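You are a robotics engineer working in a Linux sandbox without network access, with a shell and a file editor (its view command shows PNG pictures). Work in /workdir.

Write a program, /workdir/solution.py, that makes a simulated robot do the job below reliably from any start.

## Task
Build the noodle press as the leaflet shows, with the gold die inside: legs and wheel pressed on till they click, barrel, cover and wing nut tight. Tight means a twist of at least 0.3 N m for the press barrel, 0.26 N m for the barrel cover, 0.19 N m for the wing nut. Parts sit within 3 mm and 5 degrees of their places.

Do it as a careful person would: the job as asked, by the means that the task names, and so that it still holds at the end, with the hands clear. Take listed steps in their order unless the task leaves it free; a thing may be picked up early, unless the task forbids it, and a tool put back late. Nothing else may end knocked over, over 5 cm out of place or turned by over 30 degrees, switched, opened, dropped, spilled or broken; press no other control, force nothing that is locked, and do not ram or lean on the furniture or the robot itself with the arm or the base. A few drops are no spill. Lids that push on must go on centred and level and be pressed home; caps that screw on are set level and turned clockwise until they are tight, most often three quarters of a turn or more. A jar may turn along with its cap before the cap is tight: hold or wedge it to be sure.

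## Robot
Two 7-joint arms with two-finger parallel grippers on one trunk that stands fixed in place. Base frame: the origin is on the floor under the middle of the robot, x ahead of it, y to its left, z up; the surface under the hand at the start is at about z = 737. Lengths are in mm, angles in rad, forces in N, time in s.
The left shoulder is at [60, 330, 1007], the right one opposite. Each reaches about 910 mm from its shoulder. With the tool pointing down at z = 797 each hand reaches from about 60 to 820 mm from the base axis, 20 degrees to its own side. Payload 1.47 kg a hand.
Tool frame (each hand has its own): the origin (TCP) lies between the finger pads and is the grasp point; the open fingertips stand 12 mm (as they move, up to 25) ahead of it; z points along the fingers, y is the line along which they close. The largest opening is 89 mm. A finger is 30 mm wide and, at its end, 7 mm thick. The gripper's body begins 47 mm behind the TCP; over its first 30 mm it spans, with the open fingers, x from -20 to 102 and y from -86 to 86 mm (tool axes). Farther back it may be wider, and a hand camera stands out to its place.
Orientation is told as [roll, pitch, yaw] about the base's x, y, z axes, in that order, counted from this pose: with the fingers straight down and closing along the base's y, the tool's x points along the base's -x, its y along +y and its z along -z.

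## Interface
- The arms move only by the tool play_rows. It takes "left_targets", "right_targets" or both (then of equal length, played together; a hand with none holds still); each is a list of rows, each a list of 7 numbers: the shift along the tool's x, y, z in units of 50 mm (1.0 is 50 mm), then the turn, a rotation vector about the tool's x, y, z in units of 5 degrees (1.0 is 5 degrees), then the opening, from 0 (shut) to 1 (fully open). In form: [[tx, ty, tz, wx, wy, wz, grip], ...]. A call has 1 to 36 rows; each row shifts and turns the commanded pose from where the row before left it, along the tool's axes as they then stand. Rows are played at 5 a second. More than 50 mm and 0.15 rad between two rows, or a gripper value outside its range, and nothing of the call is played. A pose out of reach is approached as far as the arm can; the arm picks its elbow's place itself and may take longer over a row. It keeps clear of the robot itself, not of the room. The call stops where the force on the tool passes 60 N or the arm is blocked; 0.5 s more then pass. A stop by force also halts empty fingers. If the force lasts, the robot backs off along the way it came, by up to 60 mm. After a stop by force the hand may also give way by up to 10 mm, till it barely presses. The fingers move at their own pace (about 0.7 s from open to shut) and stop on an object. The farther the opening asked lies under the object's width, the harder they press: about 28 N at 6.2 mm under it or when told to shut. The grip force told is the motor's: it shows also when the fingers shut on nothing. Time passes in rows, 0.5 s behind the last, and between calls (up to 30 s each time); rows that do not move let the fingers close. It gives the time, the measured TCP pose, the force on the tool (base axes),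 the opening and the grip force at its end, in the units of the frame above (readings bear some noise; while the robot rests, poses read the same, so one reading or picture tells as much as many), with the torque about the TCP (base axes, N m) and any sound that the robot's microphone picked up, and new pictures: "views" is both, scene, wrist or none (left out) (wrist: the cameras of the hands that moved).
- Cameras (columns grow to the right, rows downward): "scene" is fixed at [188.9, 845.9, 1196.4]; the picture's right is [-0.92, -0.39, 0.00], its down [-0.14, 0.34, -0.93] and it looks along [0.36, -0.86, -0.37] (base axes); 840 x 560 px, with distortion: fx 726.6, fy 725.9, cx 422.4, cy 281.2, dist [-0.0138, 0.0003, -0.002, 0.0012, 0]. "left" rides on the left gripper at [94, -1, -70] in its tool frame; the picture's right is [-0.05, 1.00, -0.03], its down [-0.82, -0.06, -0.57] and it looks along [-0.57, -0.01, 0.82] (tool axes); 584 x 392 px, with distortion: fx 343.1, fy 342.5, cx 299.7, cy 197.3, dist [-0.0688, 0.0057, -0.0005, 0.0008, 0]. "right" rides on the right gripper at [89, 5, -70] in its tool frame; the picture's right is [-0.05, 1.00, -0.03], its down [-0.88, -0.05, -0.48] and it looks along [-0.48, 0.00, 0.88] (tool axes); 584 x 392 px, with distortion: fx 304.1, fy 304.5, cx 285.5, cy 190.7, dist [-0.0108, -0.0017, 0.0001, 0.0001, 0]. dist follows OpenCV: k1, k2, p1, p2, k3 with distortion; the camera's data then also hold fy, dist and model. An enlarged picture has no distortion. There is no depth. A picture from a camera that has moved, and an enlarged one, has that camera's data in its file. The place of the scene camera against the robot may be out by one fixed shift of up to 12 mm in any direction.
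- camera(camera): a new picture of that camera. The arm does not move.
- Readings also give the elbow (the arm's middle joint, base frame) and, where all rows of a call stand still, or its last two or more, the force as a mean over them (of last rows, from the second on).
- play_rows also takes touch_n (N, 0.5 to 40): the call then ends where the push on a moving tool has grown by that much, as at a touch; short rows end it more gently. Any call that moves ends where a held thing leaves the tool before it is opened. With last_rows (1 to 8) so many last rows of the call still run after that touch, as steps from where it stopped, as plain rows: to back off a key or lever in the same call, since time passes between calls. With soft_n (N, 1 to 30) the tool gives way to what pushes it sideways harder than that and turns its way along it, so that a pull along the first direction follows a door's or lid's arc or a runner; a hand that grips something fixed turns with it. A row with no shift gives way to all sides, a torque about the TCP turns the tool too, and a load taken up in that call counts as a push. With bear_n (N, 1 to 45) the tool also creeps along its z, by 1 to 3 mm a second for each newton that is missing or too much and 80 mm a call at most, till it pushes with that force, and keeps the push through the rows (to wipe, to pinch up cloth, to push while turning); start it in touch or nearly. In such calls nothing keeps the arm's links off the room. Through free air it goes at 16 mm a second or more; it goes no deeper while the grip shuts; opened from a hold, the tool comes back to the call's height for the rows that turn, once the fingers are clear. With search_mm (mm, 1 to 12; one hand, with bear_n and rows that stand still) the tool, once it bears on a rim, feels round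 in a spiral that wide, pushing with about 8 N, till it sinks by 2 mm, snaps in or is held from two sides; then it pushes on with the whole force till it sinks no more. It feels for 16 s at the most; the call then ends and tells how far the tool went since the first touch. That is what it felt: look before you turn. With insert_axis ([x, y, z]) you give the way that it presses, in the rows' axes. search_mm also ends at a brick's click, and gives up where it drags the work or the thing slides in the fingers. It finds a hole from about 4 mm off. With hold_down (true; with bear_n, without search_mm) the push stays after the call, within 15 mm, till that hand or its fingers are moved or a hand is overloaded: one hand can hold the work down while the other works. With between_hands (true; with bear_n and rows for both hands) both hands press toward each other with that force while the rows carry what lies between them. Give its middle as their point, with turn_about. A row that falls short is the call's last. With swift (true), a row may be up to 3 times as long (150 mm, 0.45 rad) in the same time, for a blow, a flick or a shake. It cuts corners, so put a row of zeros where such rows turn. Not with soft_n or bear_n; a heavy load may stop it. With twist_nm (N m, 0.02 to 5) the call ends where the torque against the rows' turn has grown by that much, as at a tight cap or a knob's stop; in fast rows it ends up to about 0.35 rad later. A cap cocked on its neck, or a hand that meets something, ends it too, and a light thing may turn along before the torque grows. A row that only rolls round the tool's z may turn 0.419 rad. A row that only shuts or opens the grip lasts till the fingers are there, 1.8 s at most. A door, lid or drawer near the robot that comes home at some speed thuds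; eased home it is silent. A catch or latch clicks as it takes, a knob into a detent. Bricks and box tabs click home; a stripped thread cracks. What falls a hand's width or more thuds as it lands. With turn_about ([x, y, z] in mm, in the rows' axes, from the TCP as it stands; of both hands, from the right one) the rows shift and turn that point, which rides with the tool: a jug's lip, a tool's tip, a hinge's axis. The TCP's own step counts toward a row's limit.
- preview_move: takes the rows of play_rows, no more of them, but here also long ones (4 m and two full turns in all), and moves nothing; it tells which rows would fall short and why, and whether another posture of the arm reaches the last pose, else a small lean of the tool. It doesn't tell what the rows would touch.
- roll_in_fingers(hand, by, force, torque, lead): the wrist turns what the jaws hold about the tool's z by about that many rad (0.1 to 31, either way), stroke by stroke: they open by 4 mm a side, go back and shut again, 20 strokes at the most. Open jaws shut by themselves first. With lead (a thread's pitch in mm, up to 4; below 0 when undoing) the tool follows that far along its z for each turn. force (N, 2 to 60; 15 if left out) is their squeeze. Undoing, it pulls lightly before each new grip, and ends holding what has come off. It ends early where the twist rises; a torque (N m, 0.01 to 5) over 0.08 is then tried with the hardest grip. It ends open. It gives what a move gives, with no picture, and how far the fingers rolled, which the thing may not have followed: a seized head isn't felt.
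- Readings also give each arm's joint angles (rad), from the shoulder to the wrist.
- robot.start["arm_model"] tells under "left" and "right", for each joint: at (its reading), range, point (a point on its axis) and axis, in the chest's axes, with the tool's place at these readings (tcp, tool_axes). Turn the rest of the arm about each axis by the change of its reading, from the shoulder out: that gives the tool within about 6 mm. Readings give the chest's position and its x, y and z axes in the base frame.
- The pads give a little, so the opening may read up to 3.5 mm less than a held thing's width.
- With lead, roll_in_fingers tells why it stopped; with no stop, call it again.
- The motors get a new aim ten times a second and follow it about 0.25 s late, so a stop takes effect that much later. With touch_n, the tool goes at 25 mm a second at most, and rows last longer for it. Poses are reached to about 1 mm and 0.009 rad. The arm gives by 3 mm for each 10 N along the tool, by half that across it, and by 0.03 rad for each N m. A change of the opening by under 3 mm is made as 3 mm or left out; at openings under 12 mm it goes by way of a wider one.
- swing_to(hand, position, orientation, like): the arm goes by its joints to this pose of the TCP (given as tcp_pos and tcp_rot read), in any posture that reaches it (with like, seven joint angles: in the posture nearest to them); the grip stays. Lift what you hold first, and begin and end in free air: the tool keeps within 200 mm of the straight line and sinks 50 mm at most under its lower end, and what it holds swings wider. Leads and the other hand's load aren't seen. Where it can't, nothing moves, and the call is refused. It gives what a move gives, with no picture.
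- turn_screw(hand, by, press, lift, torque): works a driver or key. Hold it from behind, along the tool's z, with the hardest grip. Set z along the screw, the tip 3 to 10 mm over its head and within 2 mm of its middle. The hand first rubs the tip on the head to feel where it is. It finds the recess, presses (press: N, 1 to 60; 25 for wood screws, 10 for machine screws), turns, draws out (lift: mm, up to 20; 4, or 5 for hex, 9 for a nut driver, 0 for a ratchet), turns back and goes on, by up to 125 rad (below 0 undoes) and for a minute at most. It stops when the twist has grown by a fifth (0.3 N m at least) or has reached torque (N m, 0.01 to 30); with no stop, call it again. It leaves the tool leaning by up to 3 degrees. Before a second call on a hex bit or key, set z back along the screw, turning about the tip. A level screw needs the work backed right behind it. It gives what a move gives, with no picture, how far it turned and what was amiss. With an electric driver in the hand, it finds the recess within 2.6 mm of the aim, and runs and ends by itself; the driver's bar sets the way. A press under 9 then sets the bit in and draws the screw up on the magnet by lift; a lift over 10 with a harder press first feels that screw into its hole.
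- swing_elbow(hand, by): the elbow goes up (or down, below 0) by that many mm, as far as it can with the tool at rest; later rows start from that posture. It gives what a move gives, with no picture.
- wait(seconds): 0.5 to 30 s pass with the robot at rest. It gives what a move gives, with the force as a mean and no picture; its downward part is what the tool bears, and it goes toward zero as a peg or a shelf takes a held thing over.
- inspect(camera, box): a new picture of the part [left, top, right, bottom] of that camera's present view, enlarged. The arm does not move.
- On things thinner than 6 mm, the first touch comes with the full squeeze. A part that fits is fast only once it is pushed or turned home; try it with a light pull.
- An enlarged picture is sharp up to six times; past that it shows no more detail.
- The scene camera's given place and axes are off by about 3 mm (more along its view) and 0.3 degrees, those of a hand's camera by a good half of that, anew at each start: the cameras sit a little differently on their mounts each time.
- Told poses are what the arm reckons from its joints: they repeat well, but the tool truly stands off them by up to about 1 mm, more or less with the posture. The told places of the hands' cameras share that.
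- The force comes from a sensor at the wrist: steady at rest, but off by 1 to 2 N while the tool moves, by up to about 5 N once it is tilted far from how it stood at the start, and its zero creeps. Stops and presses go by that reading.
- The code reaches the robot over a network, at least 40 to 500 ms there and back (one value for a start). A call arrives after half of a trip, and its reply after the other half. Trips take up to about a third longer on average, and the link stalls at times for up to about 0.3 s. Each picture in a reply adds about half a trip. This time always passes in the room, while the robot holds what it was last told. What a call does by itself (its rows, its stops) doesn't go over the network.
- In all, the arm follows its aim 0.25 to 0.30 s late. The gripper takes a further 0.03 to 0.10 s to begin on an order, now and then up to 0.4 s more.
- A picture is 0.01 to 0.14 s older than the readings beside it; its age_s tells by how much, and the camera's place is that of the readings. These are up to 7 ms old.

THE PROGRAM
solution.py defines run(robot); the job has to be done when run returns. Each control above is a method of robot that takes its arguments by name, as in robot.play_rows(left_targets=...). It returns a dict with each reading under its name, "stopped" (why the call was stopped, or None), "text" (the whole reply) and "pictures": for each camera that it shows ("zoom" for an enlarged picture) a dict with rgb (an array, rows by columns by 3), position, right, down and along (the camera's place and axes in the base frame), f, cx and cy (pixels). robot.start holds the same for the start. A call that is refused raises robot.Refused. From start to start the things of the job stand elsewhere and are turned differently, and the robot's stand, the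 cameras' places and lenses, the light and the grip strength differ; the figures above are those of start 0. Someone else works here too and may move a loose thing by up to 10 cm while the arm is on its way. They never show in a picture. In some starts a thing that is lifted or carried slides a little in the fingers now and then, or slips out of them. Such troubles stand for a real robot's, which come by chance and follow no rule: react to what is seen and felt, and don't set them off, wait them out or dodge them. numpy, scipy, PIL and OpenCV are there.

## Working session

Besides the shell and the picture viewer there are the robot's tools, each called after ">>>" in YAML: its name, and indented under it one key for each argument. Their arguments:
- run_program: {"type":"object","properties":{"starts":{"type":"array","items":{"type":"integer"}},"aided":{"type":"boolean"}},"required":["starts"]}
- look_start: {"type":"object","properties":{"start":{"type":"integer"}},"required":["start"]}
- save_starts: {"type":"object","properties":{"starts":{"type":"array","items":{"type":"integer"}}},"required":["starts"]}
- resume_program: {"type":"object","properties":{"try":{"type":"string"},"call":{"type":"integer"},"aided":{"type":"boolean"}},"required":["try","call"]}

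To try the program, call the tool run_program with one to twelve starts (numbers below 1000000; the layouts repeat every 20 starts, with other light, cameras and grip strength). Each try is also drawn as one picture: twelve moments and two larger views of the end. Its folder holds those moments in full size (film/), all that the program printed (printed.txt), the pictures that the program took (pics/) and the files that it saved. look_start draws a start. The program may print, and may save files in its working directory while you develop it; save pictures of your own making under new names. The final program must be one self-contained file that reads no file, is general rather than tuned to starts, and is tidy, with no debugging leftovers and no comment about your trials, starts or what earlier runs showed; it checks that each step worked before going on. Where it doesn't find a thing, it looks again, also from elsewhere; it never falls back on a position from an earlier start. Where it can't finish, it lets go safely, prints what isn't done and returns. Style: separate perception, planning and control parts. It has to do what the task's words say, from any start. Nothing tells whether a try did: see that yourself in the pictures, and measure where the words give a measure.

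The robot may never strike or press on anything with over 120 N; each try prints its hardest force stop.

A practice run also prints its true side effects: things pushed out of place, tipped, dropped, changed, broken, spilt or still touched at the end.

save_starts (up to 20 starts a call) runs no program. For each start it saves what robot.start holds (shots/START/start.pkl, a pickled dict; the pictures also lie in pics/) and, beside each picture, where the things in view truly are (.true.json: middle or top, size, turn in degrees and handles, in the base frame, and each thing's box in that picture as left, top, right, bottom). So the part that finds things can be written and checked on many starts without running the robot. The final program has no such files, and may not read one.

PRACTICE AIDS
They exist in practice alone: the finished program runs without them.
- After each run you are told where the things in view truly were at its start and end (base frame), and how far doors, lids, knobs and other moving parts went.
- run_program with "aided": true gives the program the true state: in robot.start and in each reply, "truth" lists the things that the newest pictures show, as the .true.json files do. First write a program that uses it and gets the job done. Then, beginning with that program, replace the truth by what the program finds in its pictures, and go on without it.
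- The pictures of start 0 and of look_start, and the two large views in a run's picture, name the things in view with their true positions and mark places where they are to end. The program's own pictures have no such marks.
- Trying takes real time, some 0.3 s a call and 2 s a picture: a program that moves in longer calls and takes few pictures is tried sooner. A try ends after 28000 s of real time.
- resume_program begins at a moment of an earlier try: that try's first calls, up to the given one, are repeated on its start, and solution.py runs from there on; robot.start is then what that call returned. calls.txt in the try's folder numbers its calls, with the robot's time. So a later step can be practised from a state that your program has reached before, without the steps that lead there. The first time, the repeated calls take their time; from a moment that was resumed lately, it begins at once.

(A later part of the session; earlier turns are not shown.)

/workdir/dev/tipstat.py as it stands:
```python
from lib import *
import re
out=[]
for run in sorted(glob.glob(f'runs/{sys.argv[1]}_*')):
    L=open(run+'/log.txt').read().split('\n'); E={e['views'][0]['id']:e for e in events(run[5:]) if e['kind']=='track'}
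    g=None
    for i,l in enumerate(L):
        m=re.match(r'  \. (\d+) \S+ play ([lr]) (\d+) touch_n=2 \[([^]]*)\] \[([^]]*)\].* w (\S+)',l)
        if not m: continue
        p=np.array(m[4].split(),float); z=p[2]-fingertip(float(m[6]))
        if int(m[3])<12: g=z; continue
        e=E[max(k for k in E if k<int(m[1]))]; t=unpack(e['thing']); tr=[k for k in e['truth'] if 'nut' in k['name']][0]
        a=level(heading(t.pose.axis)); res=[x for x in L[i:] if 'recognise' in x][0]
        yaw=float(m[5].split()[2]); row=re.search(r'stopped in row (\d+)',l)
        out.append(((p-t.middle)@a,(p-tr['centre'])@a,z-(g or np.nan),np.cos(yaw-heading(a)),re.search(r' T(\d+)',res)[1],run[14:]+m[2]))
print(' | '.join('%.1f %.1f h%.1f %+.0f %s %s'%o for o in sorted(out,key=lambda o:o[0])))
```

```bash
cd /workdir && cat src/50_job.py
```

```text
# ======================================================================================
# The job
# ======================================================================================

TOLD_SURFACE = 737.0
ATTEMPTS = 6
MOST_STROKES = 24


class Lookout:
    """Moves the cameras about to find the parts, and keeps the scene up to date."""

    def __init__(self, hands, planner):
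        self.hands, self.planner = hands, planner
        self.uncalibrated = set(HANDS)

    @property
    def scene(self):
        return self.planner.scene

    def calibrate(self, arm):
        if arm.hand in self.uncalibrated:
            views = [arm.look(arm.tool([(3, 47 * side, 0)]), 30) for side in (1, -1)]
            if arm.camera.calibrate(views, arm.tool, arm.opening):
                self.uncalibrated.remove(arm.hand)

    def overview(self, centre, tiles):
        """Views of the whole board, from its front and from behind."""
        views = []
        for hand, from_behind in itertools.product(HANDS, (False, True)):
            arm = self.hands.use(hand)
            self.hands.raise_to(arm, self.planner.station(hand, arm.camera.mount, centre, from_behind))
            arm.set_opening(FULL_OPENING)
            self.calibrate(arm)
            views += arm.scan(tiles)
        return views

    def survey(self):
        """Finds the base and the parts."""
        base = find_base([view for arm in self.hands.arms.values() for view in arm.scan(1)], TOLD_SURFACE)
        ahead = np.mean([arm.tool.p for arm in self.hands.arms.values()], 0) * (1, 1, 0) + (150, 0, TOLD_SURFACE)
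        base = base or find_base(self.overview(Pose(ahead, turn(-np.pi / 2 * Z)), 1), TOLD_SURFACE)
        if base is None:
            raise Setback("the press's base is nowhere to be seen")
        views = self.overview(base.pose, 3)
        self.planner.scene = Scene(fit_base(fit_base(base, views, 3), views, 1))
        self.seek(list(STEPS), views)
        self.gauge()

    def gauge(self):
        """Touches the base: its height then tells the size of the kit."""
        grasp = self.planner.over(self.scene.base.pose.p, 0)
        arm = self.hands.travel(grasp.hand, grasp.pick.backed(100))
        view = arm.look(self.scene.base.corners, 8)
        base = track([self.scene.base], view, freedom(3, 0, 0.02), self.scene.others("base"))
        arm.asked = 0
        arm.move([grasp.pick.shifted(base.pose.p - self.scene.base.pose.p).backed(9)], stride=18, rest=1)
        if arm.push(-18 * Z, 3, stride=1):
            sight = base.middle - view.camera.p
            growth = (arm.tool(Z * fingertip(0)) - base.pose.p)[2] / (base.pose.p - view.camera.p)[2]
            base = moved(base, np.r_[growth * sight, 0, 0, 0, growth])
        arm.move([arm.tool.backed(40)])
        self.scene.things = {name: rescaled(thing, base.scale) for name, thing in self.scene.things.items()}
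        self.scene.things["base"] = base

    def circle(self, name, thing, distance):
        """Brings the nearer hand to two places from which it sees the thing, and yields its arm at each."""
        arm, eyes = self.hands.use(self.planner.nearest_hand(thing.middle)), []
        arm.asked = FULL_OPENING
        for _ in range(2):
            pose = self.planner.viewpoint(arm.hand, arm.camera.mount, arm.joints, name, thing, distance, eyes)
            self.hands.travel(arm.hand, pose)
            eyes.append(pose(arm.camera.mount.p))
            yield arm

    def examine(self, name, guess):
        """Looks closely at a guessed part; enters it into the scene if it is there, and else strikes it out."""
        self.scene.things[name] = guess
        views = [arm.look(guess.corners, 25) for arm in self.circle(name, guess, 175 + 1.2 * guess.extent)]
        thing = self.scene.recognise(name, guess, views)
        del self.scene.things[name]
        if thing:
            self.scene.things[name] = self.scene.above_ground(thing)
        return bool(thing)

    def seek(self, names, views):
        """Searches the views for these parts, and has a closer look at what is doubtful."""
        examined = []
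        for name, thing in self.scene.identify(names, views):
            new = all(apart(thing, other) for other in examined if other.shape is thing.shape)
            if name not in self.scene.things and new and sum(other.shape is thing.shape for other in examined) < 4:
                examined.append(thing)
                self.examine(name, thing)

    def locate(self, name):
        """A part as it lies now: where it last was, or else near there, or else anywhere."""
        def confirmed():
            return name in self.scene.things and self.examine(name, self.scene.things[name])

        last = self.scene.things.get(name)
        if confirmed():
            return
        if last:
            self.seek([name], [view for arm in self.circle(name, last, 330) for view in arm.scan(3)])
            if confirmed():
                return
        self.seek([name], self.overview(self.scene.base.pose, 3))
        if not confirmed():
            raise Setback("it is nowhere to be seen")

    def recheck(self, arm, name):
        """Has a last look at a part from where the arm is; gives how far it is from where it was thought to be."""
        known = self.scene.things[name]
        seen = track([known], arm.look(known.corners, 10), loose(known, 2, 0.01), self.scene.others(name))
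        if seen.score < 0.4 or norm(seen.middle - known.middle) > 8:
            raise Setback("it is no longer where it was")
        self.scene.things[name] = seen
        return seen.middle - known.middle

    def seat(self, arm, step, cover):
        """A part's seat as the arm's camera sees it past the cover or, if it is hidden, as it was last seen."""
        things, shift = self.scene.things, np.zeros(3)
        centre = self.scene.seat(step).pose.p
        for name, spread, reach in zip(step.on, (1.5, (0.7, 0.7, 0.3)), (5, 2)):
            known = things[name].shifted(shift)
            view = arm.look(known.corners[norm((known.corners - centre)[:, :2], axis=1) < 85], 6)
            others = [cover, *(things[key] for key in things if key not in (name, step.name))]
            seen = track([known], view, freedom(spread, 0, 0.01 * bool(known.shape.period)), others, reach)
            if seen.score < 0.35 and exposure(known, view, others) < 0.15:
                continue
            if seen.score < 0.35:
                raise Setback(f"the {name} is not where it was")
            shift, things[name] = seen.middle - things[name].middle, seen
        return self.scene.seat(step)

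    def load(self, arm):
        """The thing that the arm holds, as its camera sees it."""
        held = arm.held
        seen = track_held(held, arm.look(np.vstack([held.corners, held.corners - 15 * Z]), 6), arm.tool, arm.opening)
        if seen.score < 0.4:
            raise Setback("it isn't in the fingers as it should be")
        arm.hold(seen)
        return seen


class Assembly:
    """Takes the leaflet's steps one after the other."""
    AWKWARD = 18.0

    def __init__(self, robot):
        self.link, self.planner = Link(robot), Planner(robot.start)
        self.hands = Hands(self.link, self.planner)
        self.lookout = Lookout(self.hands, self.planner)
        self.taken_at, self.failed, self.clicks_before = None, [], 0

    @property
    def scene(self):
        return self.planner.scene

    @property
    def clicked(self):
        return self.link.clicks > self.clicks_before

    def build(self):
        left = list(STEPS.values())
        try:
            self.lookout.survey()
            while left:
                self.persist(left[0])
                del left[0]
        except Setback as setback:
            print(f"Stopped at the {left[0].name}: {setback}. Not done: {', '.join(step.name for step in left)}.")
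        for hand in HANDS:
            with contextlib.suppress(Setback):
                self.hands.park(hand)

    def persist(self, step):
        """Tries a step a few times, with the hands emptied after each setback."""
        self.failed, self.clicks_before = [], self.link.clicks
        for attempt in range(1, ATTEMPTS + 1):
            try:
                return self.mount(step)
            except Setback:
                for arm in self.hands.arms.values():
                    self.empty(arm, step.name)
                if attempt == ATTEMPTS:
                    raise

    def empty(self, arm, name):
        """Puts back what a hand still carries and lets go; what it has lost is taken to lie under it."""
        if arm.load and arm.opening > 2.5:
            with contextlib.suppress(Setback):
                self.lay_down(arm, name, self.taken_at)
        if arm.load:
            self.scene.things[name] = self.scene.fallen(arm.held)
            arm.load = None
        if arm.gripping:
            arm.release()
            with contextlib.suppress(Setback):
                arm.withdraw()

    def mount(self, step):
        """Brings a part to its seat unless it is there, and makes it fast."""
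        self.lookout.locate(step.name)
        if not self.scene.is_seated(step):
            grasp = self.choose_grasp(step)
            arm = self.take(step.name, grasp)
            self.place(arm, step, grasp.place)
            self.check(arm, step)
        if step.clicks and not self.clicked:
            self.tamp(step)
        if step.clicks and not self.clicked:
            self.tug(step)
        if step.twist:
            self.tighten(step)

    def choose_grasp(self, step):
        """The grasp for a part; one that lies awkwardly is first laid somewhere better."""
        grasp = self.planner.transfer(step, self.failed)
        if grasp.cost < self.AWKWARD:
            return grasp
        relay = self.planner.relay(step.name, self.failed)
        if relay.cost < grasp.cost:
            self.lay_down(self.take(step.name, relay), step.name, relay.place)
            self.lookout.locate(step.name)
        if needs_tipping(self.scene.things[step.name]):
            self.tip(step.name)
        return self.planner.transfer(step, self.failed)

    def poke(self, name, grasp, way=-Z):
        """Brings the fingertips down along the way until they bear on a part."""
        arm = self.hands.travel(grasp.hand, grasp.pick.backed(STANDOFF))
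        top = grasp.pick.shifted(self.lookout.recheck(arm, name))
        arm.set_opening(grasp.width)
        arm.settle(top.shifted(-10 * way), 0 * Z)
        arm.tare()
        arm.push(18 * way, 2, stride=1)
        return arm

    def tip(self, name):
        """Rolls the lying nut over onto both wings, and lets go gently so that it doesn't rock back."""
        nut = self.scene.things[name]
        arm = self.poke(name, *self.planner.tipping(nut))
        arm.move([arm.tool.shifted(4 * Z)], stride=0.6)
        arm.withdraw()
        self.scene.things[name] = tipped(nut)
        self.lookout.locate(name)

    def reach_for(self, name, grasp):
        """Brings the open fingers round a part; where they have to graze the ground, they feel for it."""
        if grasp.hand is None:
            raise Setback("no hand can get at it")
        arm = self.hands.use(grasp.hand)
        arm.asked = grasp.opening
        self.hands.travel(arm.hand, grasp.pick.backed(STANDOFF))
        pick = grasp.pick.shifted(self.lookout.recheck(arm, name))
        tips = grasp.pick(Hull(grasp.opening, grasp.width).points[0])
        grazing = (tips[:, 2] - self.scene.ground(tips)).min() < GRIPS[STEPS[name].shape].graze
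        pick = pick.shifted(3 * grazing * Z)
        arm.move([pick.backed(STANDOFF - 10)], stride=8)
        if arm.play([pick], stride=5, touch_n=6) and pick.local(arm.tool.p)[2] < -2.5:
            arm.move([pick.backed(STANDOFF)], stride=12)
            raise Setback("something is in the fingers' way")
        if grazing:
            arm.push(-8 * Z, 2, stride=1)
        return arm

    def take(self, name, grasp):
        self.failed += [grasp.pick] if grasp.hand else []
        arm = self.reach_for(name, grasp)
        arm.grip(grasp.width, GRIPS[STEPS[name].shape].squeeze)
        self.taken_at, thing = arm.tool, self.scene.things.pop(name)
        arm.hold(thing.shifted(-arm.tool.local(thing.middle)[1] * arm.tool.R[:, 1]))
        arm.move([arm.tool.shifted(22 * Z)], stride=6)
        self.failed.pop()
        self.clicks_before = self.link.clicks
        return arm

    def let_go(self, arm, name):
        self.scene.things[name] = arm.held
        arm.release()
        arm.withdraw()

    def lay_down(self, arm, name, pose):
        self.hands.travel(arm.hand, pose.shifted(HOVER * Z))
        arm.tare()
        arm.push(-(HOVER + 2) * Z, 3, stride=2.5)
        self.let_go(arm, name)

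    def place(self, arm, step, pose):
        """Carries the load to its seat, lines it up by sight, sets it in and lets go."""
        hover = (step.entry * self.scene.base.scale + HOVER) * Z
        self.hands.travel(arm.hand, pose.shifted(hover))
        for _ in range(3):
            held = self.lookout.load(arm)
            pose = lined_up(arm.tool, held, self.lookout.seat(arm, step, held))
            if self.insert(arm, step, pose):
                return self.let_go(arm, step.name)
            arm.relax()
            arm.move([arm.tool.shifted((pose.p + hover - arm.tool.p) * Z)], stride=8, rest=2)
        raise Setback("it doesn't go into its seat")

    def insert(self, arm, step, pose):
        """Lowers the load until the tool is at the pose, feeling for the way in; tells whether it got there."""
        def gap():
            return arm.tool(arm.load.pose.p)[2] - pose(arm.load.pose.p)[2]

        entry = step.entry * arm.load.scale + 3
        arm.move([pose.shifted(min(entry + 15, gap()) * Z)], stride=10)
        arm.settle(pose.shifted(entry * Z), arm.load.pose.p)
        arm.tare()
        arm.push(-(gap() + 10) * Z, 3)
        for reach in (0, 2.5, 4):
            if gap() > step.slack and reach:
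                arm.feel_for_hole(reach)
            if gap() > step.slack:
                arm.push(-(gap() + 10) * Z, 4)
        if gap() > step.slack and not self.clicked:
            return False
        if step.clicks and not self.clicked:
            arm.press(28, 5)
        return True

    def check(self, arm, step):
        """Makes sure by sight that a part sits in its seat."""
        placed = self.scene.things[step.name]
        seat, upright = self.lookout.seat(arm, step, placed), placed.upright()
        sunk = np.clip(seat.pose.p[2] - upright.pose.p[2], 0, step.travel * placed.scale)
        guesses = [upright.shifted(seat.pose.p - upright.pose.p - sunk * Z), placed]
        seen = track(guesses, arm.look(placed.corners, 10), loose(placed, 1.5, 0.03), self.scene.others(step.name))
        self.scene.things[step.name] = seen
        if seen.score < 0.4 or not self.scene.is_seated(step):
            raise Setback("it doesn't sit as it should")
        self.scene.things[step.name] = seen.upright()

    def tamp(self, step):
        """Presses a part home from above with the fingertips."""
        thing = self.scene.things[step.name]
        grasp = self.planner.over(thing.point(thing.shape.height * Z), 13 if thing.shape is WHEEL else 0)
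        arm = self.poke(step.name, grasp)
        arm.press(49, 6)
        arm.withdraw()

    def tug(self, step):
        """Tries with a light pull whether a part is fast."""
        grasp = self.planner.stroke(step.name, HANDS)
        arm = self.reach_for(step.name, grasp)
        arm.grip(grasp.width, FULL_OPENING)
        fast = arm.push(12 * Z, 3, stride=1)
        arm.push(-20 * Z, 4)
        arm.press(28, 5)
        arm.release()
        arm.withdraw()
        if not (fast or self.clicked):
            raise Setback("it doesn't click home")

    def tighten(self, step):
        """Screws a part down, while the other hand holds what would turn along, and checks that it has gone down."""
        turning, bracing = self.planner.team(step)
        if bracing:
            helper = self.reach_for(step.brace, bracing)
            helper.grip(bracing.width, FULL_OPENING)
            helper.relax()
        arm = self.reach_for(step.name, turning)
        tight = self.wind(arm, step, turning)
        arm.withdraw()
        if bracing:
            helper.release()
            helper.withdraw()
        self.check(arm, step)
        if not (tight and self.scene.is_screwed_down(step)):
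            raise Setback("it doesn't screw down tight")

    def wind(self, arm, step, grasp):
        """Turns a part stroke by stroke; tells whether it came tight."""
        for _ in range(MOST_STROKES):
            arm.grip(grasp.width, FULL_OPENING)
            thing, start = self.scene.things[step.name], arm.tool
            tight = arm.screw(thing.middle, grasp.arc, step.twist)
            spin = turn(Z * heading((arm.tool.R @ start.R.T)[:, 0]))
            pose = thing.pose.turned(spin, thing.middle).shifted((arm.tool.p - start.p) * Z)
            self.scene.things[step.name] = thing.at(pose)
            arm.release()
            if tight:
                return True
            grasp = self.planner.stroke(step.name, [arm.hand])
            if grasp.hand is None:
                break
            way_back = self.planner.arms[arm.hand].sweep(arm.tool, arm.joints, grasp.pick)
            arm.move(way_back[::-2][::-1], roll=0.3, swift=True)
            arm.move([grasp.pick], rest=1)
        return False


def run(robot):
    Assembly(robot).build()
```

>>> run_program:
  starts: [0,1,2,8,14,19,12,50]
  aided: true

```text
start 0: the program ran to its end; ended at 260 s after 152 calls; force stops 0; side effects: none; picture: runs/019_start0/film.png
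truly, at the start (base frame, mm): catch bowl middle [678.0, 380.0, 764.0], turned 148.0 degrees; collar plate middle [603.0, 194.0, 768.0], turned 96.0 degrees; gold noodle die middle [485.0, -203.0, 760.0], turned -86.0 degrees; sealing ring middle [533.0, 336.0, 758.0], turned -86.0 degrees; press piston middle [679.0, -228.0, 809.0], turned 114.0 degrees; washer middle [572.0, -220.0, 756.0], turned -105.0 degrees; white noodle die middle [480.0, -131.0, 760.0], turned -86.0 degrees; black noodle die middle [496.0, -266.0, 760.0], turned 10.0 degrees; press leg middle [452.0, 264.0, 788.0], turned 88.0 degrees; press leg middle [455.0, 216.0, 788.0], turned 6.0 degrees; press leg middle [436.0, 184.0, 785.0], turned -170.0 degrees; press leg middle [440.0, 113.0, 785.0], turned -177.0 degrees; press barrel middle [421.0, -18.0, 771.0], turned 121.0 degrees; barrel cover middle [666.0, -298.0, 759.0], turned -122.0 degrees; hand wheel middle [584.0, -289.0, 757.0], turned 132.0 degrees; wing nut middle [547.0, -167.0, 754.0], turned -171.0 degrees
truly, at the end (base frame, mm): catch bowl middle [678.0, 380.0, 764.0], turned 148.0 degrees; collar plate middle [603.0, 194.0, 768.0], turned 96.0 degrees; gold noodle die middle [485.0, -203.0, 760.0], turned -86.0 degrees; sealing ring middle [533.0, 336.0, 758.0], turned -86.0 degrees; press piston middle [679.0, -228.0, 809.0], turned 114.0 degrees; washer middle [572.0, -220.0, 756.0], turned -105.0 degrees; white noodle die middle [480.0, -131.0, 760.0], turned -86.0 degrees; black noodle die middle [496.0, -266.0, 760.0], turned 10.0 degrees; press leg middle [452.0, 264.0, 788.0], turned 88.0 degrees; press leg middle [455.0, 216.0, 788.0], turned 6.0 degrees; press leg middle [436.0, 184.0, 785.0], turned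 -170.0 degrees; press leg middle [440.0, 113.0, 785.0], turned -177.0 degrees; press barrel middle [421.0, -18.0, 771.0], turned 120.0 degrees; barrel cover middle [666.0, -298.0, 759.0], turned -122.0 degrees; hand wheel middle [584.0, -289.0, 757.0], turned 132.0 degrees; wing nut middle [605.0, 305.0, 753.0], turned -169.0 degrees
t90 relay c8 w20 t118 c15 relay c8 w35 | t119 t119 c15 w 35.9 skew 0 | t118 t118 c15 relay c8 w35 | t118 t118 c15 w 35.9 skew 0 | clock 259.4 real 431 calls 152 tight None

start 1: the program ran to its end; ended at 252 s after 149 calls; force stops 0; side effects: none; picture: runs/019_start1/film.png
truly, at the start (base frame, mm): catch bowl middle [743.0, 137.0, 752.0], turned 135.0 degrees; collar plate middle [607.0, -33.0, 761.0], turned -131.0 degrees; gold noodle die middle [445.0, -400.0, 753.0], turned -94.0 degrees; sealing ring middle [561.0, 115.0, 751.0], turned -94.0 degrees; press piston middle [621.0, -480.0, 801.0], turned -97.0 degrees; washer middle [527.0, -428.0, 749.0], turned 77.0 degrees; white noodle die middle [459.0, -323.0, 753.0], turned -158.0 degrees; black noodle die middle [441.0, -469.0, 753.0], turned -94.0 degrees; press leg middle [453.0, 52.0, 778.0], turned -96.0 degrees; press leg middle [471.0, 9.0, 781.0], turned 113.0 degrees; press leg middle [448.0, -26.0, 778.0], turned 115.0 degrees; press leg middle [465.0, -84.0, 781.0], turned 130.0 degrees; press barrel middle [626.0, -400.0, 781.0], turned -124.0 degrees; barrel cover middle [683.0, -582.0, 748.0], turned 95.0 degrees; hand wheel middle [514.0, -557.0, 751.0], turned -36.0 degrees; wing nut middle [557.0, -365.0, 748.0], turned 14.0 degrees
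truly, at the end (base frame, mm): catch bowl middle [744.0, 137.0, 752.0], turned 135.0 degrees; collar plate middle [607.0, -33.0, 761.0], turned -131.0 degrees; gold noodle die middle [445.0, -400.0, 753.0], turned -94.0 degrees; sealing ring middle [561.0, 115.0, 751.0], turned -94.0 degrees; press piston middle [621.0, -480.0, 801.0], turned -97.0 degrees; washer middle [527.0, -428.0, 749.0], turned 77.0 degrees; white noodle die middle [459.0, -323.0, 753.0], turned -158.0 degrees; black noodle die middle [441.0, -469.0, 753.0], turned -94.0 degrees; press leg middle [453.0, 52.0, 778.0], turned -96.0 degrees; press leg middle [471.0, 9.0, 781.0], turned 113.0 degrees; press leg middle [448.0, -26.0, 778.0], turned 115.0 degrees; press leg middle [465.0, -84.0, 781.0], turned 130.0 degrees; press barrel middle [626.0, -400.0, 781.0], turned -124.0 degrees; barrel cover middle [683.0, -582.0, 748.0], turned 95.0 degrees; hand wheel middle [514.0, -557.0, 751.0], turned -36.0 degrees; wing nut middle [655.0, 63.0, 746.0], turned 21.0 degrees
t90 relay c11 w19 t118 c15 relay c8 w34 | t118 t118 c15 w 35.2 skew -2 | t118 t118 c15 relay c8 w34 | t118 t118 c15 w 35.2 skew -2 | clock 251.5 real 443 calls 149 tight None

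start 2: the program ran to its end; ended at 359 s after 165 calls; force stops 0; side effects: none; picture: runs/019_start2/film.png
truly, at the start (base frame, mm): catch bowl middle [658.0, 296.0, 776.0], turned -119.0 degrees; collar plate middle [568.0, 144.0, 780.0], turned -3.0 degrees; gold noodle die middle [369.0, -250.0, 772.0], turned 169.0 degrees; sealing ring middle [495.0, 279.0, 770.0], turned -94.0 degrees; press piston middle [553.0, -317.0, 822.0], turned 71.0 degrees; washer middle [455.0, -292.0, 768.0], turned -82.0 degrees; white noodle die middle [374.0, -188.0, 772.0], turned -94.0 degrees; black noodle die middle [363.0, -335.0, 772.0], turned -94.0 degrees; press leg middle [376.0, 216.0, 798.0], turned -41.0 degrees; press leg middle [399.0, 168.0, 801.0], turned 93.0 degrees; press leg middle [395.0, 120.0, 801.0], turned -137.0 degrees; press leg middle [392.0, 71.0, 801.0], turned 74.0 degrees; press barrel middle [551.0, -252.0, 802.0], turned -10.0 degrees; barrel cover middle [562.0, -417.0, 771.0], turned -142.0 degrees; hand wheel middle [451.0, -370.0, 769.0], turned 94.0 degrees; wing nut middle [447.0, -245.0, 766.0], turned 15.0 degrees
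truly, at the end (base frame, mm): catch bowl middle [658.0, 296.0, 776.0], turned -119.0 degrees; collar plate middle [568.0, 144.0, 780.0], turned -3.0 degrees; gold noodle die middle [369.0, -250.0, 772.0], turned 169.0 degrees; sealing ring middle [495.0, 279.0, 770.0], turned -94.0 degrees; press piston middle [553.0, -317.0, 822.0], turned 71.0 degrees; washer middle [455.0, -292.0, 768.0], turned -82.0 degrees; white noodle die middle [374.0, -188.0, 772.0], turned -94.0 degrees; black noodle die middle [363.0, -335.0, 772.0], turned -94.0 degrees; press leg middle [376.0, 215.0, 798.0], turned -41.0 degrees; press leg middle [399.0, 168.0, 801.0], turned 93.0 degrees; press leg middle [395.0, 120.0, 801.0], turned -137.0 degrees; press leg middle [392.0, 71.0, 801.0], turned 74.0 degrees; press barrel middle [551.0, -252.0, 802.0], turned -10.0 degrees; barrel cover middle [562.0, -417.0, 771.0], turned -142.0 degrees; hand wheel middle [451.0, -370.0, 769.0], turned 94.0 degrees; wing nut middle [408.0, -74.0, 765.0], turned 22.0 degrees
t90 relay c8 w31 t117 c13 relay c6 w36 | t118 t118 c15 w 37.3 skew -1 | t119 t119 c15 relay c8 w36 | t118 t118 c14 w 37.3 skew -1 | clock 359.1 real 502 calls 165 tight None

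start 8: the program ran to its end; ended at 306 s after 164 calls; force stops 0; side effects: none; picture: runs/019_start8/film.png
truly, at the start (base frame, mm): catch bowl middle [687.0, 291.0, 755.0], turned 180.0 degrees; collar plate middle [578.0, 82.0, 763.0], turned -18.0 degrees; gold noodle die middle [482.0, -315.0, 756.0], turned -85.0 degrees; sealing ring middle [521.0, 210.0, 754.0], turned -85.0 degrees; press piston middle [721.0, -398.0, 803.0], turned 6.0 degrees; washer middle [567.0, -331.0, 752.0], turned 99.0 degrees; white noodle die middle [486.0, -238.0, 756.0], turned 2.0 degrees; black noodle die middle [484.0, -396.0, 756.0], turned 44.0 degrees; press leg middle [443.0, 138.0, 783.0], turned -25.0 degrees; press leg middle [447.0, 92.0, 783.0], turned 110.0 degrees; press leg middle [451.0, 46.0, 783.0], turned -116.0 degrees; press leg middle [455.0, 0.0, 783.0], turned -85.0 degrees; press barrel middle [652.0, -290.0, 784.0], turned -56.0 degrees; barrel cover middle [660.0, -429.0, 755.0], turned 112.0 degrees; hand wheel middle [589.0, -396.0, 753.0], turned 125.0 degrees; wing nut middle [591.0, -272.0, 750.0], turned 129.0 degrees
truly, at the end (base frame, mm): catch bowl middle [687.0, 291.0, 755.0], turned 180.0 degrees; collar plate middle [578.0, 82.0, 763.0], turned -18.0 degrees; gold noodle die middle [482.0, -315.0, 756.0], turned -85.0 degrees; sealing ring middle [521.0, 210.0, 754.0], turned -85.0 degrees; press piston middle [721.0, -398.0, 803.0], turned 6.0 degrees; washer middle [567.0, -331.0, 752.0], turned 99.0 degrees; white noodle die middle [486.0, -238.0, 756.0], turned 2.0 degrees; press leg middle [443.0, 138.0, 783.0], turned -25.0 degrees; press leg middle [447.0, 92.0, 783.0], turned 110.0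 degrees; press leg middle [451.0, 46.0, 783.0], turned -116.0 degrees; press leg middle [455.0, 0.0, 783.0], turned -85.0 degrees; press barrel middle [652.0, -290.0, 784.0], turned -56.0 degrees; barrel cover middle [660.0, -429.0, 755.0], turned 112.0 degrees; hand wheel middle [589.0, -396.0, 753.0], turned 125.0 degrees; wing nut middle [490.0, -121.0, 749.0], turned 128.0 degrees; bamboo parts board middle [562.0, -108.0, 745.0], turned -85.0 degrees
t91 relay c11 w29 t119 c15 relay c8 w34 | t118 t118 c15 w 35.3 skew -0 | t118 t118 c15 relay c8 w34 | t119 t119 c15 w 35.3 skew -1 | clock 306.4 real 444 calls 164 tight None

start 14: the program ran to its end; ended at 264 s after 156 calls; force stops 0; side effects: none; picture: runs/019_start14/film.png
truly, at the start (base frame, mm): catch bowl middle [590.0, 365.0, 757.0], turned 53.0 degrees; collar plate middle [576.0, 238.0, 761.0], turned 26.0 degrees; gold noodle die middle [475.0, -163.0, 753.0], turned -84.0 degrees; sealing ring middle [507.0, 366.0, 751.0], turned -84.0 degrees; press piston middle [653.0, -224.0, 801.0], turned -98.0 degrees; washer middle [561.0, -178.0, 749.0], turned 96.0 degrees; white noodle die middle [468.0, -94.0, 753.0], turned -84.0 degrees; black noodle die middle [482.0, -233.0, 753.0], turned -84.0 degrees; press leg middle [430.0, 293.0, 781.0], turned 157.0 degrees; press leg middle [434.0, 246.0, 781.0], turned -84.0 degrees; press leg middle [439.0, 200.0, 781.0], turned 70.0 degrees; press leg middle [443.0, 153.0, 781.0], turned 28.0 degrees; press barrel middle [678.0, -119.0, 768.0], turned 166.0 degrees; barrel cover middle [739.0, -289.0, 749.0], turned 36.0 degrees; hand wheel middle [566.0, -248.0, 750.0], turned 73.0 degrees; wing nut middle [563.0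, -149.0, 748.0], turned 27.0 degrees
truly, at the end (base frame, mm): catch bowl middle [590.0, 365.0, 757.0], turned 53.0 degrees; collar plate middle [576.0, 238.0, 761.0], turned 26.0 degrees; gold noodle die middle [475.0, -163.0, 753.0], turned -84.0 degrees; sealing ring middle [507.0, 366.0, 751.0], turned -84.0 degrees; press piston middle [653.0, -224.0, 801.0], turned -98.0 degrees; washer middle [561.0, -178.0, 749.0], turned 96.0 degrees; white noodle die middle [468.0, -94.0, 753.0], turned -84.0 degrees; black noodle die middle [482.0, -233.0, 753.0], turned -84.0 degrees; press leg middle [430.0, 293.0, 781.0], turned 157.0 degrees; press leg middle [434.0, 246.0, 781.0], turned -84.0 degrees; press leg middle [439.0, 200.0, 781.0], turned 70.0 degrees; press leg middle [443.0, 153.0, 781.0], turned 28.0 degrees; press barrel middle [678.0, -122.0, 768.0], turned -157.0 degrees; barrel cover middle [739.0, -289.0, 749.0], turned 36.0 degrees; hand wheel middle [566.0, -248.0, 750.0], turned 73.0 degrees; wing nut middle [481.0, -6.0, 746.0], turned 28.0 degrees
t90 relay c11 w10 t119 c14 relay c7 w34 | t118 t118 c15 w 35.6 skew 1 | t117 t117 c14 relay c7 w34 | t118 t118 c15 w 35.6 skew 0 | clock 264.1 real 412 calls 156 tight None

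start 19: the program ran to its end; ended at 185 s after 121 calls; force stops 0; side effects: none; picture: runs/019_start19/film.png
truly, at the start (base frame, mm): catch bowl middle [730.0, 255.0, 760.0], turned -75.0 degrees; collar plate middle [652.0, 96.0, 764.0], turned 73.0 degrees; gold noodle die middle [483.0, -303.0, 756.0], turned -76.0 degrees; sealing ring middle [597.0, 224.0, 754.0], turned -94.0 degrees; press piston middle [708.0, -342.0, 805.0], turned 123.0 degrees; washer middle [560.0, -340.0, 752.0], turned 82.0 degrees; white noodle die middle [479.0, -238.0, 756.0], turned -94.0 degrees; black noodle die middle [470.0, -382.0, 756.0], turned -94.0 degrees; press leg middle [505.0, 162.0, 784.0], turned 139.0 degrees; press leg middle [502.0, 114.0, 784.0], turned 114.0 degrees; press leg middle [499.0, 66.0, 784.0], turned -6.0 degrees; press leg middle [475.0, 27.0, 782.0], turned -37.0 degrees; press barrel middle [687.0, -279.0, 772.0], turned -2.0 degrees; barrel cover middle [690.0, -481.0, 755.0], turned 34.0 degrees; hand wheel middle [573.0, -423.0, 753.0], turned 166.0 degrees; wing nut middle [444.0, -120.0, 750.0], turned 15.0 degrees
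truly, at the end (base frame, mm): catch bowl middle [730.0, 255.0, 760.0], turned -75.0 degrees; collar plate middle [652.0, 96.0, 764.0], turned 73.0 degrees; sealing ring middle [597.0, 224.0, 754.0], turned -94.0 degrees; press piston middle [708.0, -342.0, 805.0], turned 123.0 degrees; white noodle die middle [479.0, -238.0, 756.0], turned -94.0 degrees; press leg middle [505.0, 162.0, 784.0], turned 139.0 degrees; press leg middle [502.0, 114.0, 784.0], turned 114.0 degrees; press leg middle [499.0, 66.0, 784.0], turned -6.0 degrees; press leg middle [475.0, 27.0, 782.0], turned -37.0 degrees; press barrel middle [687.0, -291.0, 772.0], turned -74.0 degrees; wing nut middle [506.0, -89.0, 753.0], turned 67.0 degrees; bamboo parts board middle [589.0, -109.0, 744.0], turned -94.0 degrees; press base middle [622.0, -126.0, 752.0], turned -94.0 degrees; noodle press leaflet middle [871.0, -231.0, 865.0], turned -94.0 degrees
t1 t1 c4 relay c5 w35 | t1 t1 c2 w 36.5 skew 0 | t1 t1 c2 relay c1 w35 | t1 t1 c2 w 36.5 skew 0 | clock 185.0 real 307 calls 121 tight None

start 12: the program ran to its end; ended at 299 s after 164 calls; force stops 0; side effects: none; picture: runs/019_start12/film.png
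truly, at the start (base frame, mm): catch bowl middle [683.0, 196.0, 777.0], turned -164.0 degrees; collar plate middle [619.0, 51.0, 781.0], turned 121.0 degrees; gold noodle die middle [468.0, -356.0, 773.0], turned -87.0 degrees; sealing ring middle [528.0, 199.0, 771.0], turned -87.0 degrees; press piston middle [718.0, -388.0, 823.0], turned -90.0 degrees; washer middle [558.0, -376.0, 769.0], turned -98.0 degrees; white noodle die middle [464.0, -283.0, 773.0], turned -87.0 degrees; black noodle die middle [472.0, -430.0, 773.0], turned -87.0 degrees; press leg middle [443.0, 125.0, 802.0], turned 131.0 degrees; press leg middle [445.0, 76.0, 802.0], turned -87.0 degrees; press leg middle [448.0, 27.0, 802.0], turned 13.0 degrees; press leg middle [450.0, -22.0, 802.0], turned 65.0 degrees; press barrel middle [671.0, -303.0, 789.0], turned 174.0 degrees; barrel cover middle [706.0, -473.0, 772.0], turned 7.0 degrees; hand wheel middle [540.0, -477.0, 770.0], turned -79.0 degrees; wing nut middle [421.0, -197.0, 767.0], turned 97.0 degrees
truly, at the end (base frame, mm): catch bowl middle [683.0, 196.0, 777.0], turned -164.0 degrees; collar plate middle [619.0, 51.0, 781.0], turned 121.0 degrees; gold noodle die middle [468.0, -356.0, 773.0], turned -87.0 degrees; sealing ring middle [528.0, 199.0, 771.0], turned -87.0 degrees; press piston middle [718.0, -388.0, 823.0], turned -90.0 degrees; washer middle [558.0, -376.0, 769.0], turned -98.0 degrees; white noodle die middle [464.0, -283.0, 773.0], turned -87.0 degrees; black noodle die middle [472.0, -430.0, 773.0], turned -87.0 degrees; press leg middle [443.0, 125.0, 802.0], turned 131.0 degrees; press leg middle [445.0, 76.0, 802.0], turned -87.0 degrees; press leg middle [448.0, 27.0, 802.0], turned 13.0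 degrees; press leg middle [450.0, -22.0, 802.0], turned 65.0 degrees; press barrel middle [671.0, -292.0, 789.0], turned 104.0 degrees; barrel cover middle [706.0, -473.0, 772.0], turned 7.0 degrees; hand wheel middle [540.0, -477.0, 770.0], turned -79.0 degrees; wing nut middle [485.0, -158.0, 766.0], turned 94.0 degrees
t91 relay c5 w20 t118 c14 relay c6 w36 | t116 t116 c13 w 37.2 skew 0 | t118 t118 c14 relay c6 w36 | t115 t115 c13 w 37.2 skew 2 | clock 299.4 real 444 calls 164 tight None

start 50: the program ran to its end; ended at 344 s after 180 calls; force stops 0; side effects: none; picture: runs/019_start50/film.png
truly, at the start (base frame, mm): catch bowl middle [751.0, 284.0, 763.0], turned -5.0 degrees; collar plate middle [717.0, 133.0, 767.0], turned -76.0 degrees; gold noodle die middle [562.0, -282.0, 759.0], turned -87.0 degrees; sealing ring middle [621.0, 273.0, 757.0], turned -87.0 degrees; press piston middle [720.0, -318.0, 809.0], turned -4.0 degrees; washer middle [651.0, -302.0, 754.0], turned 113.0 degrees; white noodle die middle [558.0, -208.0, 759.0], turned -87.0 degrees; black noodle die middle [566.0, -355.0, 759.0], turned -87.0 degrees; press leg middle [536.0, 200.0, 788.0], turned 41.0 degrees; press leg middle [539.0, 150.0, 788.0], turned -87.0 degrees; press leg middle [541.0, 101.0, 788.0], turned -16.0 degrees; press leg middle [544.0, 52.0, 788.0], turned -87.0 degrees; press barrel middle [726.0, -248.0, 788.0], turned 120.0 degrees; barrel cover middle [787.0, -397.0, 758.0], turned -115.0 degrees; hand wheel middle [634.0, -407.0, 756.0], turned 50.0 degrees; wing nut middle [517.0, -49.0, 753.0], turned 98.0 degrees
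truly, at the end (base frame, mm): catch bowl middle [751.0, 284.0, 763.0], turned -5.0 degrees; collar plate middle [717.0, 133.0, 767.0], turned -76.0 degrees; gold noodle die middle [562.0, -282.0, 759.0], turned -87.0 degrees; sealing ring middle [621.0, 273.0, 757.0], turned -87.0 degrees; press piston middle [720.0, -318.0, 809.0], turned -4.0 degrees; washer middle [651.0, -302.0, 754.0], turned 113.0 degrees; white noodle die middle [558.0, -208.0, 759.0], turned -87.0 degrees; black noodle die middle [566.0, -355.0, 759.0], turned -87.0 degrees; press leg middle [536.0, 200.0, 788.0], turned 41.0 degrees; press leg middle [539.0, 150.0, 788.0], turned -87.0 degrees; press leg middle [541.0, 101.0, 788.0], turned -16.0 degrees; press leg middle [544.0, 52.0, 788.0], turned -87.0 degrees; press barrel middle [726.0, -248.0, 788.0], turned 120.0 degrees; barrel cover middle [787.0, -397.0, 758.0], turned -115.0 degrees; hand wheel middle [634.0, -407.0, 756.0], turned 50.0 degrees; wing nut middle [582.0, -78.0, 752.0], turned 90.0 degrees
t91 relay c7 w20 t91 c30 FAIL no hand can get at it | t91 relay c7 w20 t117 c14 w 37.2 skew 0 | t116 t116 c13 relay c5 w36 FAIL it slipped out of the  | t90 relay c7 w20 FAIL it slipped out of the  | clock 344.2 real 481 calls 180 tight None
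```

```bash
cd /workdir && export OMP_NUM_THREADS=1 OPENBLAS_NUM_THREADS=1; python dev/tipstat.py 019; cat dev/lg.sh; cat dev/harness.py; grep -n "==\|slip\|left the tool\|recognise" runs/019_start50/log.txt | cut -c1-220
```

```text
19.3 18.2 h9.0 -1 90 50l | 20.2 19.9 h8.1 -1 119 12l | 20.5 19.9 h7.8 -1 119 50l | 21.1 19.8 h6.6 -1 119 8l | 21.2 23.1 h4.6 -1 119 1l | 21.3 21.9 h6.9 +1 119 0l | 21.5 21.4 h7.3 -1 119 2l | 21.8 21.6 hnan -1 119 14l
#!/bin/bash
# lg.sh run from-pattern to-pattern : compact log
awk "/$2/,/$3/" /workdir/runs/$1/log.txt | sed -E -e 's/\{?"(right|left) joints allow[^]]*\]\}?,?//; s/ q \[[^]]*\]//; s/the force on the tool changed by as much as was asked/touch/g; s/; the commanded pose now lies on the row.s line, as far along as the tool got//g; s/\((right|left) hand\)//g; s/.stopped in row [0-9]+ .: "[^"]*"//; s/\{.stopped.: "stopped in row/ST/; s/play //'

# ---- dev harness ----
import pickle, time, traceback
np.set_printoptions(precision=2,suppress=True)
_L=open('log.txt','w',buffering=1); _S=dict(n=0,truth={},ev=[],t0=time.time(),clock=0,shots=0)
def _f(v,d=1): return '['+' '.join('%.*f'%(d,x) for x in np.ravel(v))+']'
def _log(*a): print(*a,file=_L)
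def _truth(n,t):
    key=n.split()[0] if 'die' in n or 'leg' in n else {'barrel':'press barrel'}.get(n,n)
    c=[k for k in _S['truth'] if key in k['name']]
    return min(c,key=lambda k:norm(k['centre']-t.middle)) if c else None
def _th(n,t):
    if t is None: return 'None'
    k=_truth(n,t); s='%s %.2f %s t%.1f'%(n,t.score,_f(t.middle),t.tilt/DEG)
    return s+(' err%s T%d'%(_f(t.middle-k['centre']),k['tilt']) if k else '')
def _pk(t): return t and (t.shape.name,t.pose.p,t.pose.R,t.scale,t.score)
def _pv(v): return dict(id=v.id,cam=(v.camera.p,v.camera.R),f=v.f,c=v.centre+.5,fingers=[_pk(f) for f in v.fingers])
_EV=open('events.pkl','wb')
def _ev(**k): pickle.dump(dict(k,call=_S['n'],truth=_S['truth']),_EV); _EV.flush()
def _wrap(owner,name):
    def deco(fn):
        old=owner[name] if isinstance(owner,dict) else getattr(owner,name); new=lambda *a,**k:fn(old,*a,**k)
        owner.__setitem__(name,new) if isinstance(owner,dict) else setattr(owner,name,new)
    return deco
@_wrap(Link,'call')
def _(old,self,control,**a):
    try: r=old(self,control,**a)
    except Setback as e: _log('  REFUSED',control,e); raise
    _S['n']+=1; _S['clock']=self.readings.get('clock',0)
    if control=='inspect': _S['truth']=r.get('truth') or []; return r
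    h=a.get('hand') or ('left' if 'left_targets' in a else 'right'); rows=np.array(a.get(h+'_targets',[[0]*7]))
    ex={k:v for k,v in r.items() if not k.startswith(('left_','right_','chest')) and k not in('text','truth','pictures','clock') and v is not None}
    _log('  .',_S['n'],r.get('clock'),control[:4],h[0],len(rows),*['%s=%s'%(k,v if np.isscalar(v) else _f(v)) for k,v in a.items() if 'targets' not in k and k not in('hand','like','orientation','position')],_f(r[h+'_tcp_pos']),_f(r[h+'_tcp_rot'],3),'F',_f(r[h+'_contact_force']),'T',_f(r[h+'_wrist_torque'],2),'w',r[h+'_grip_width'],r[h+'_grip_force'],'q',_f(r[h+'_joint angles']),ex or '')
    return r
@_wrap(Arm,'picture')
def _(old,self,box):
    v=old(self,box); v.id=_S['n']; return v
@_wrap(Setback,'__init__')
def _(old,self,*a): _log('!! SETBACK',*a); _S.setdefault('setbacks',[]).append('%s@%d: %s'%(_S.get('step'),_S['n'],a[0][:60])); old(self,*a)
@_wrap(globals(),'track')
def _(old,g,view,spread,others,reach=6.):
    t=old(g,view,spread,others,reach); n=t.shape.name
    if n in('die','leg'): n=_S['step'] if n in _S['step'] else 'gold die'
    _log(' track',view.id,_th(n,t),'moved',_f(t.middle-g[0].middle)); _ev(kind='track',name=n,step=_S.get('step'),guess=_pk(g[0]),thing=_pk(t),views=[_pv(view)],others=[_pk(o) for o in others],spread=spread); return t
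@_wrap(Scene,'recognise')
def _(old,self,n,g,views):
    t=old(self,n,g,views); _log(' recognise',[v.id for v in views],_th(n,t),'guess',_f(g.middle),t and colour(t,views,self.others(n))); _ev(kind='recognise',name=n,guess=_pk(g),thing=_pk(t),views=[_pv(v) for v in views],scene={k:_pk(o) for k,o in self.things.items()}); return t
@_wrap(Scene,'identify')
def _(old,self,names,views):
    _ev(kind='identify',names=names,views=[_pv(v) for v in views],scene={k:_pk(o) for k,o in self.things.items()})
    d=old(self,names,views); _log(' identify base',_f(self.base.pose.p),'%.4f'%self.base.scale,[(n,round(self.things[n].score,2)) for n in names if n in self.things],'doubt',[(n,round(t.score,2),_f(t.middle,0)) for n,t in d[:6]]); return d
@_wrap(Lookout,'gauge')
def _(old,self): old(self); _log(' gauge',_f(self.scene.base.pose.p),'%.4f'%self.scene.base.scale)
def _tell(g,t):
    if not g.hand: return 'NONE'
    h=t.pose.inverse()@g.pick; q=g.pick.local(t.point(Z*(GRIPS[t.shape].low+GRIPS[t.shape].high)/2))
    return '%s cost %.1f lean %.0f x %.0f bite %.1f arc %.0f'%(g.hand,g.cost,np.arctan2(h.R[2,0],-h.R[2,2])/DEG,q[0],fingertip(g.width)-q[2],g.arc/DEG)
@_wrap(Planner,'transfer')
def _(old,self,step,*a):
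    _ev(kind='transfer',name=step.name,scene={k:_pk(o) for k,o in self.scene.things.items()})
    g=old(self,step,*a); _log(' plan',_tell(g,self.scene.things[step.name])); return g
@_wrap(Planner,'stroke')
def _(old,self,n,*a,**k): g=old(self,n,*a,**k); _log(' stroke',_tell(g,self.scene.things[n])); return g
@_wrap(Assembly,'insert')
def _(old,self,arm,step,pose):
    _log(' insert to',_f(pose.p)); r=old(self,arm,step,pose); _log(' inserted',r,'off',_f(arm.tool(arm.load.pose.p)-pose(arm.load.pose.p))); return r
@_wrap(Assembly,'persist')
def _(old,self,step):
    _S['step']=step.name; _log('==',step.name,'mount','call',_S['n'],'clock',_S['clock'],'real %.0f'%(time.time()-_S['t0']))
    _ev(kind='state',name=step.name,scene={k:_pk(o) for k,o in self.scene.things.items()},cams={h:((a.camera.mount.p,a.camera.mount.R),(a.camera.correction.p,a.camera.correction.R)) for h,a in self.hands.arms.items()})
    return old(self,step)
for _n in ('tighten','tamp','tug'):
    @_wrap(Assembly,_n)
    def _(old,self,step): _log('==',step.name,old.__name__,'call',_S['n'],'clock',_S['clock'],'real %.0f'%(time.time()-_S['t0'])); return old(self,step)
@_wrap(Planner,'relay')
def _(old,self,n,*a): g=old(self,n,*a); _log(' relay',_tell(g,self.scene.things[n]),'w %.1f'%g.width); _S.setdefault('setbacks',[]).append('relay '+n); return g
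@_wrap(Arm,'screw')
def _(old,self,c,arc,t):
    _S['peak']=0; r=old(self,c,arc,t); _log(' screw',r,'%.2f'%_S['peak'])
    if r: _S.setdefault('tight',[]).append(round(float(_S['peak']),2))
    return r
@_wrap(Arm,'twist')
def _(old,self,c): r=old(self,c); _S['peak']=max(_S.get('peak',0),r); return r
@_wrap(Scene,'is_seated')
def _(old,self,step):
    r=old(self,step); d=self.things[step.name].middle-self.seat(step).middle
    if norm(d)<30: _log(' seated',r,_f(d))
    return r
@_wrap(globals(),'run')
def _(old,robot):
    try: old(robot)
    except Exception: _log(traceback.format_exc()); print(traceback.format_exc()[-700:])
    print('clock',_S['clock'],'real %.0f'%(time.time()-_S['t0']),'calls',_S['n'],'tight',_S.get('tight'),_S.get('setbacks',[])[:12] if _S.get('tell',1) else '')
18:== trial 0
21: recognise [59, 61] wing nut 0.83 [517.0 -51.0 751.9] t90.5 err[-0.0 0.0 -1.1] T90 guess [517.5 -49.4 751.9] [ 0.07 -0.81 -0.48]
40: recognise [77, 79] wing nut 0.85 [570.6 -83.6 752.1] t90.5 err[-0.4 0.4 -0.9] T90 guess [570.5 -83.9 752.4] [ 0.07 -0.79 -0.44]
56: recognise [94, 96] wing nut 0.85 [570.6 -83.6 752.1] t90.6 err[-0.4 0.4 -0.9] T90 guess [573.0 -81.5 751.8] [ 0.07 -0.78 -0.44]
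59:== trial 1
62: recognise [98, 100] wing nut 0.87 [570.6 -83.5 751.6] t90.5 err[-0.4 0.5 -1.4] T90 guess [570.6 -83.6 752.8] [ 0.07 -0.79 -0.44]
80: recognise [115, 117] wing nut 0.86 [570.8 -82.2 752.1] t90.5 err[-0.2 -0.2 -0.9] T90 guess [570.6 -83.2 753.4] [ 0.08 -0.78 -0.45]
94: recognise [130, 132] wing nut 0.81 [573.7 -79.2 752.3] t117.2 err[-0.3 0.8 0.3] T119 guess [573.2 -80.1 751.8] [ 0.04 -0.78 -0.29]
110:== trial 2
115: recognise [150, 152] wing nut 0.82 [579.4 -79.7 753.4] t115.6 err[0.4 0.3 1.4] T119 guess [572.7 -81.0 754.3] [ 0.05 -0.79 -0.36]
126:  . 161 301.9 play l 4 [579.3 -80.4 791.0] [0.000 0.002 -3.067] F [0.1 0.1 0.2] T [-0.02 0.03 0.01] w 4.8 3.4 q [0.3 0.9 0.5 1.3 -0.5 1.1 1.0] {'stopped': 'stopped in row 4 (left hand): the held thing left the tool; 
127:!! SETBACK it slipped out of the fingers
129:!! SETBACK it slipped out of the fingers
132:== trial 3
136: recognise [167, 169] wing nut 0.88 [576.4 -76.4 751.8] t90.4 err[-0.6 0.6 -1.2] T90 guess [578.8 -80.8 752.0] [ 0.07 -0.78 -0.52]
147:  . 178 341.1 play l 4 [576.1 -76.7 792.3] [0.000 -0.003 1.620] F [0.0 0.0 0.2] T [0.00 0.01 0.00] w 0.0 22.5 q [0.4 0.9 0.4 1.3 -0.4 1.0 -0.7] {'stopped': 'stopped in row 4 (left hand): the held thing left the tool;
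148:!! SETBACK it slipped out of the fingers
```

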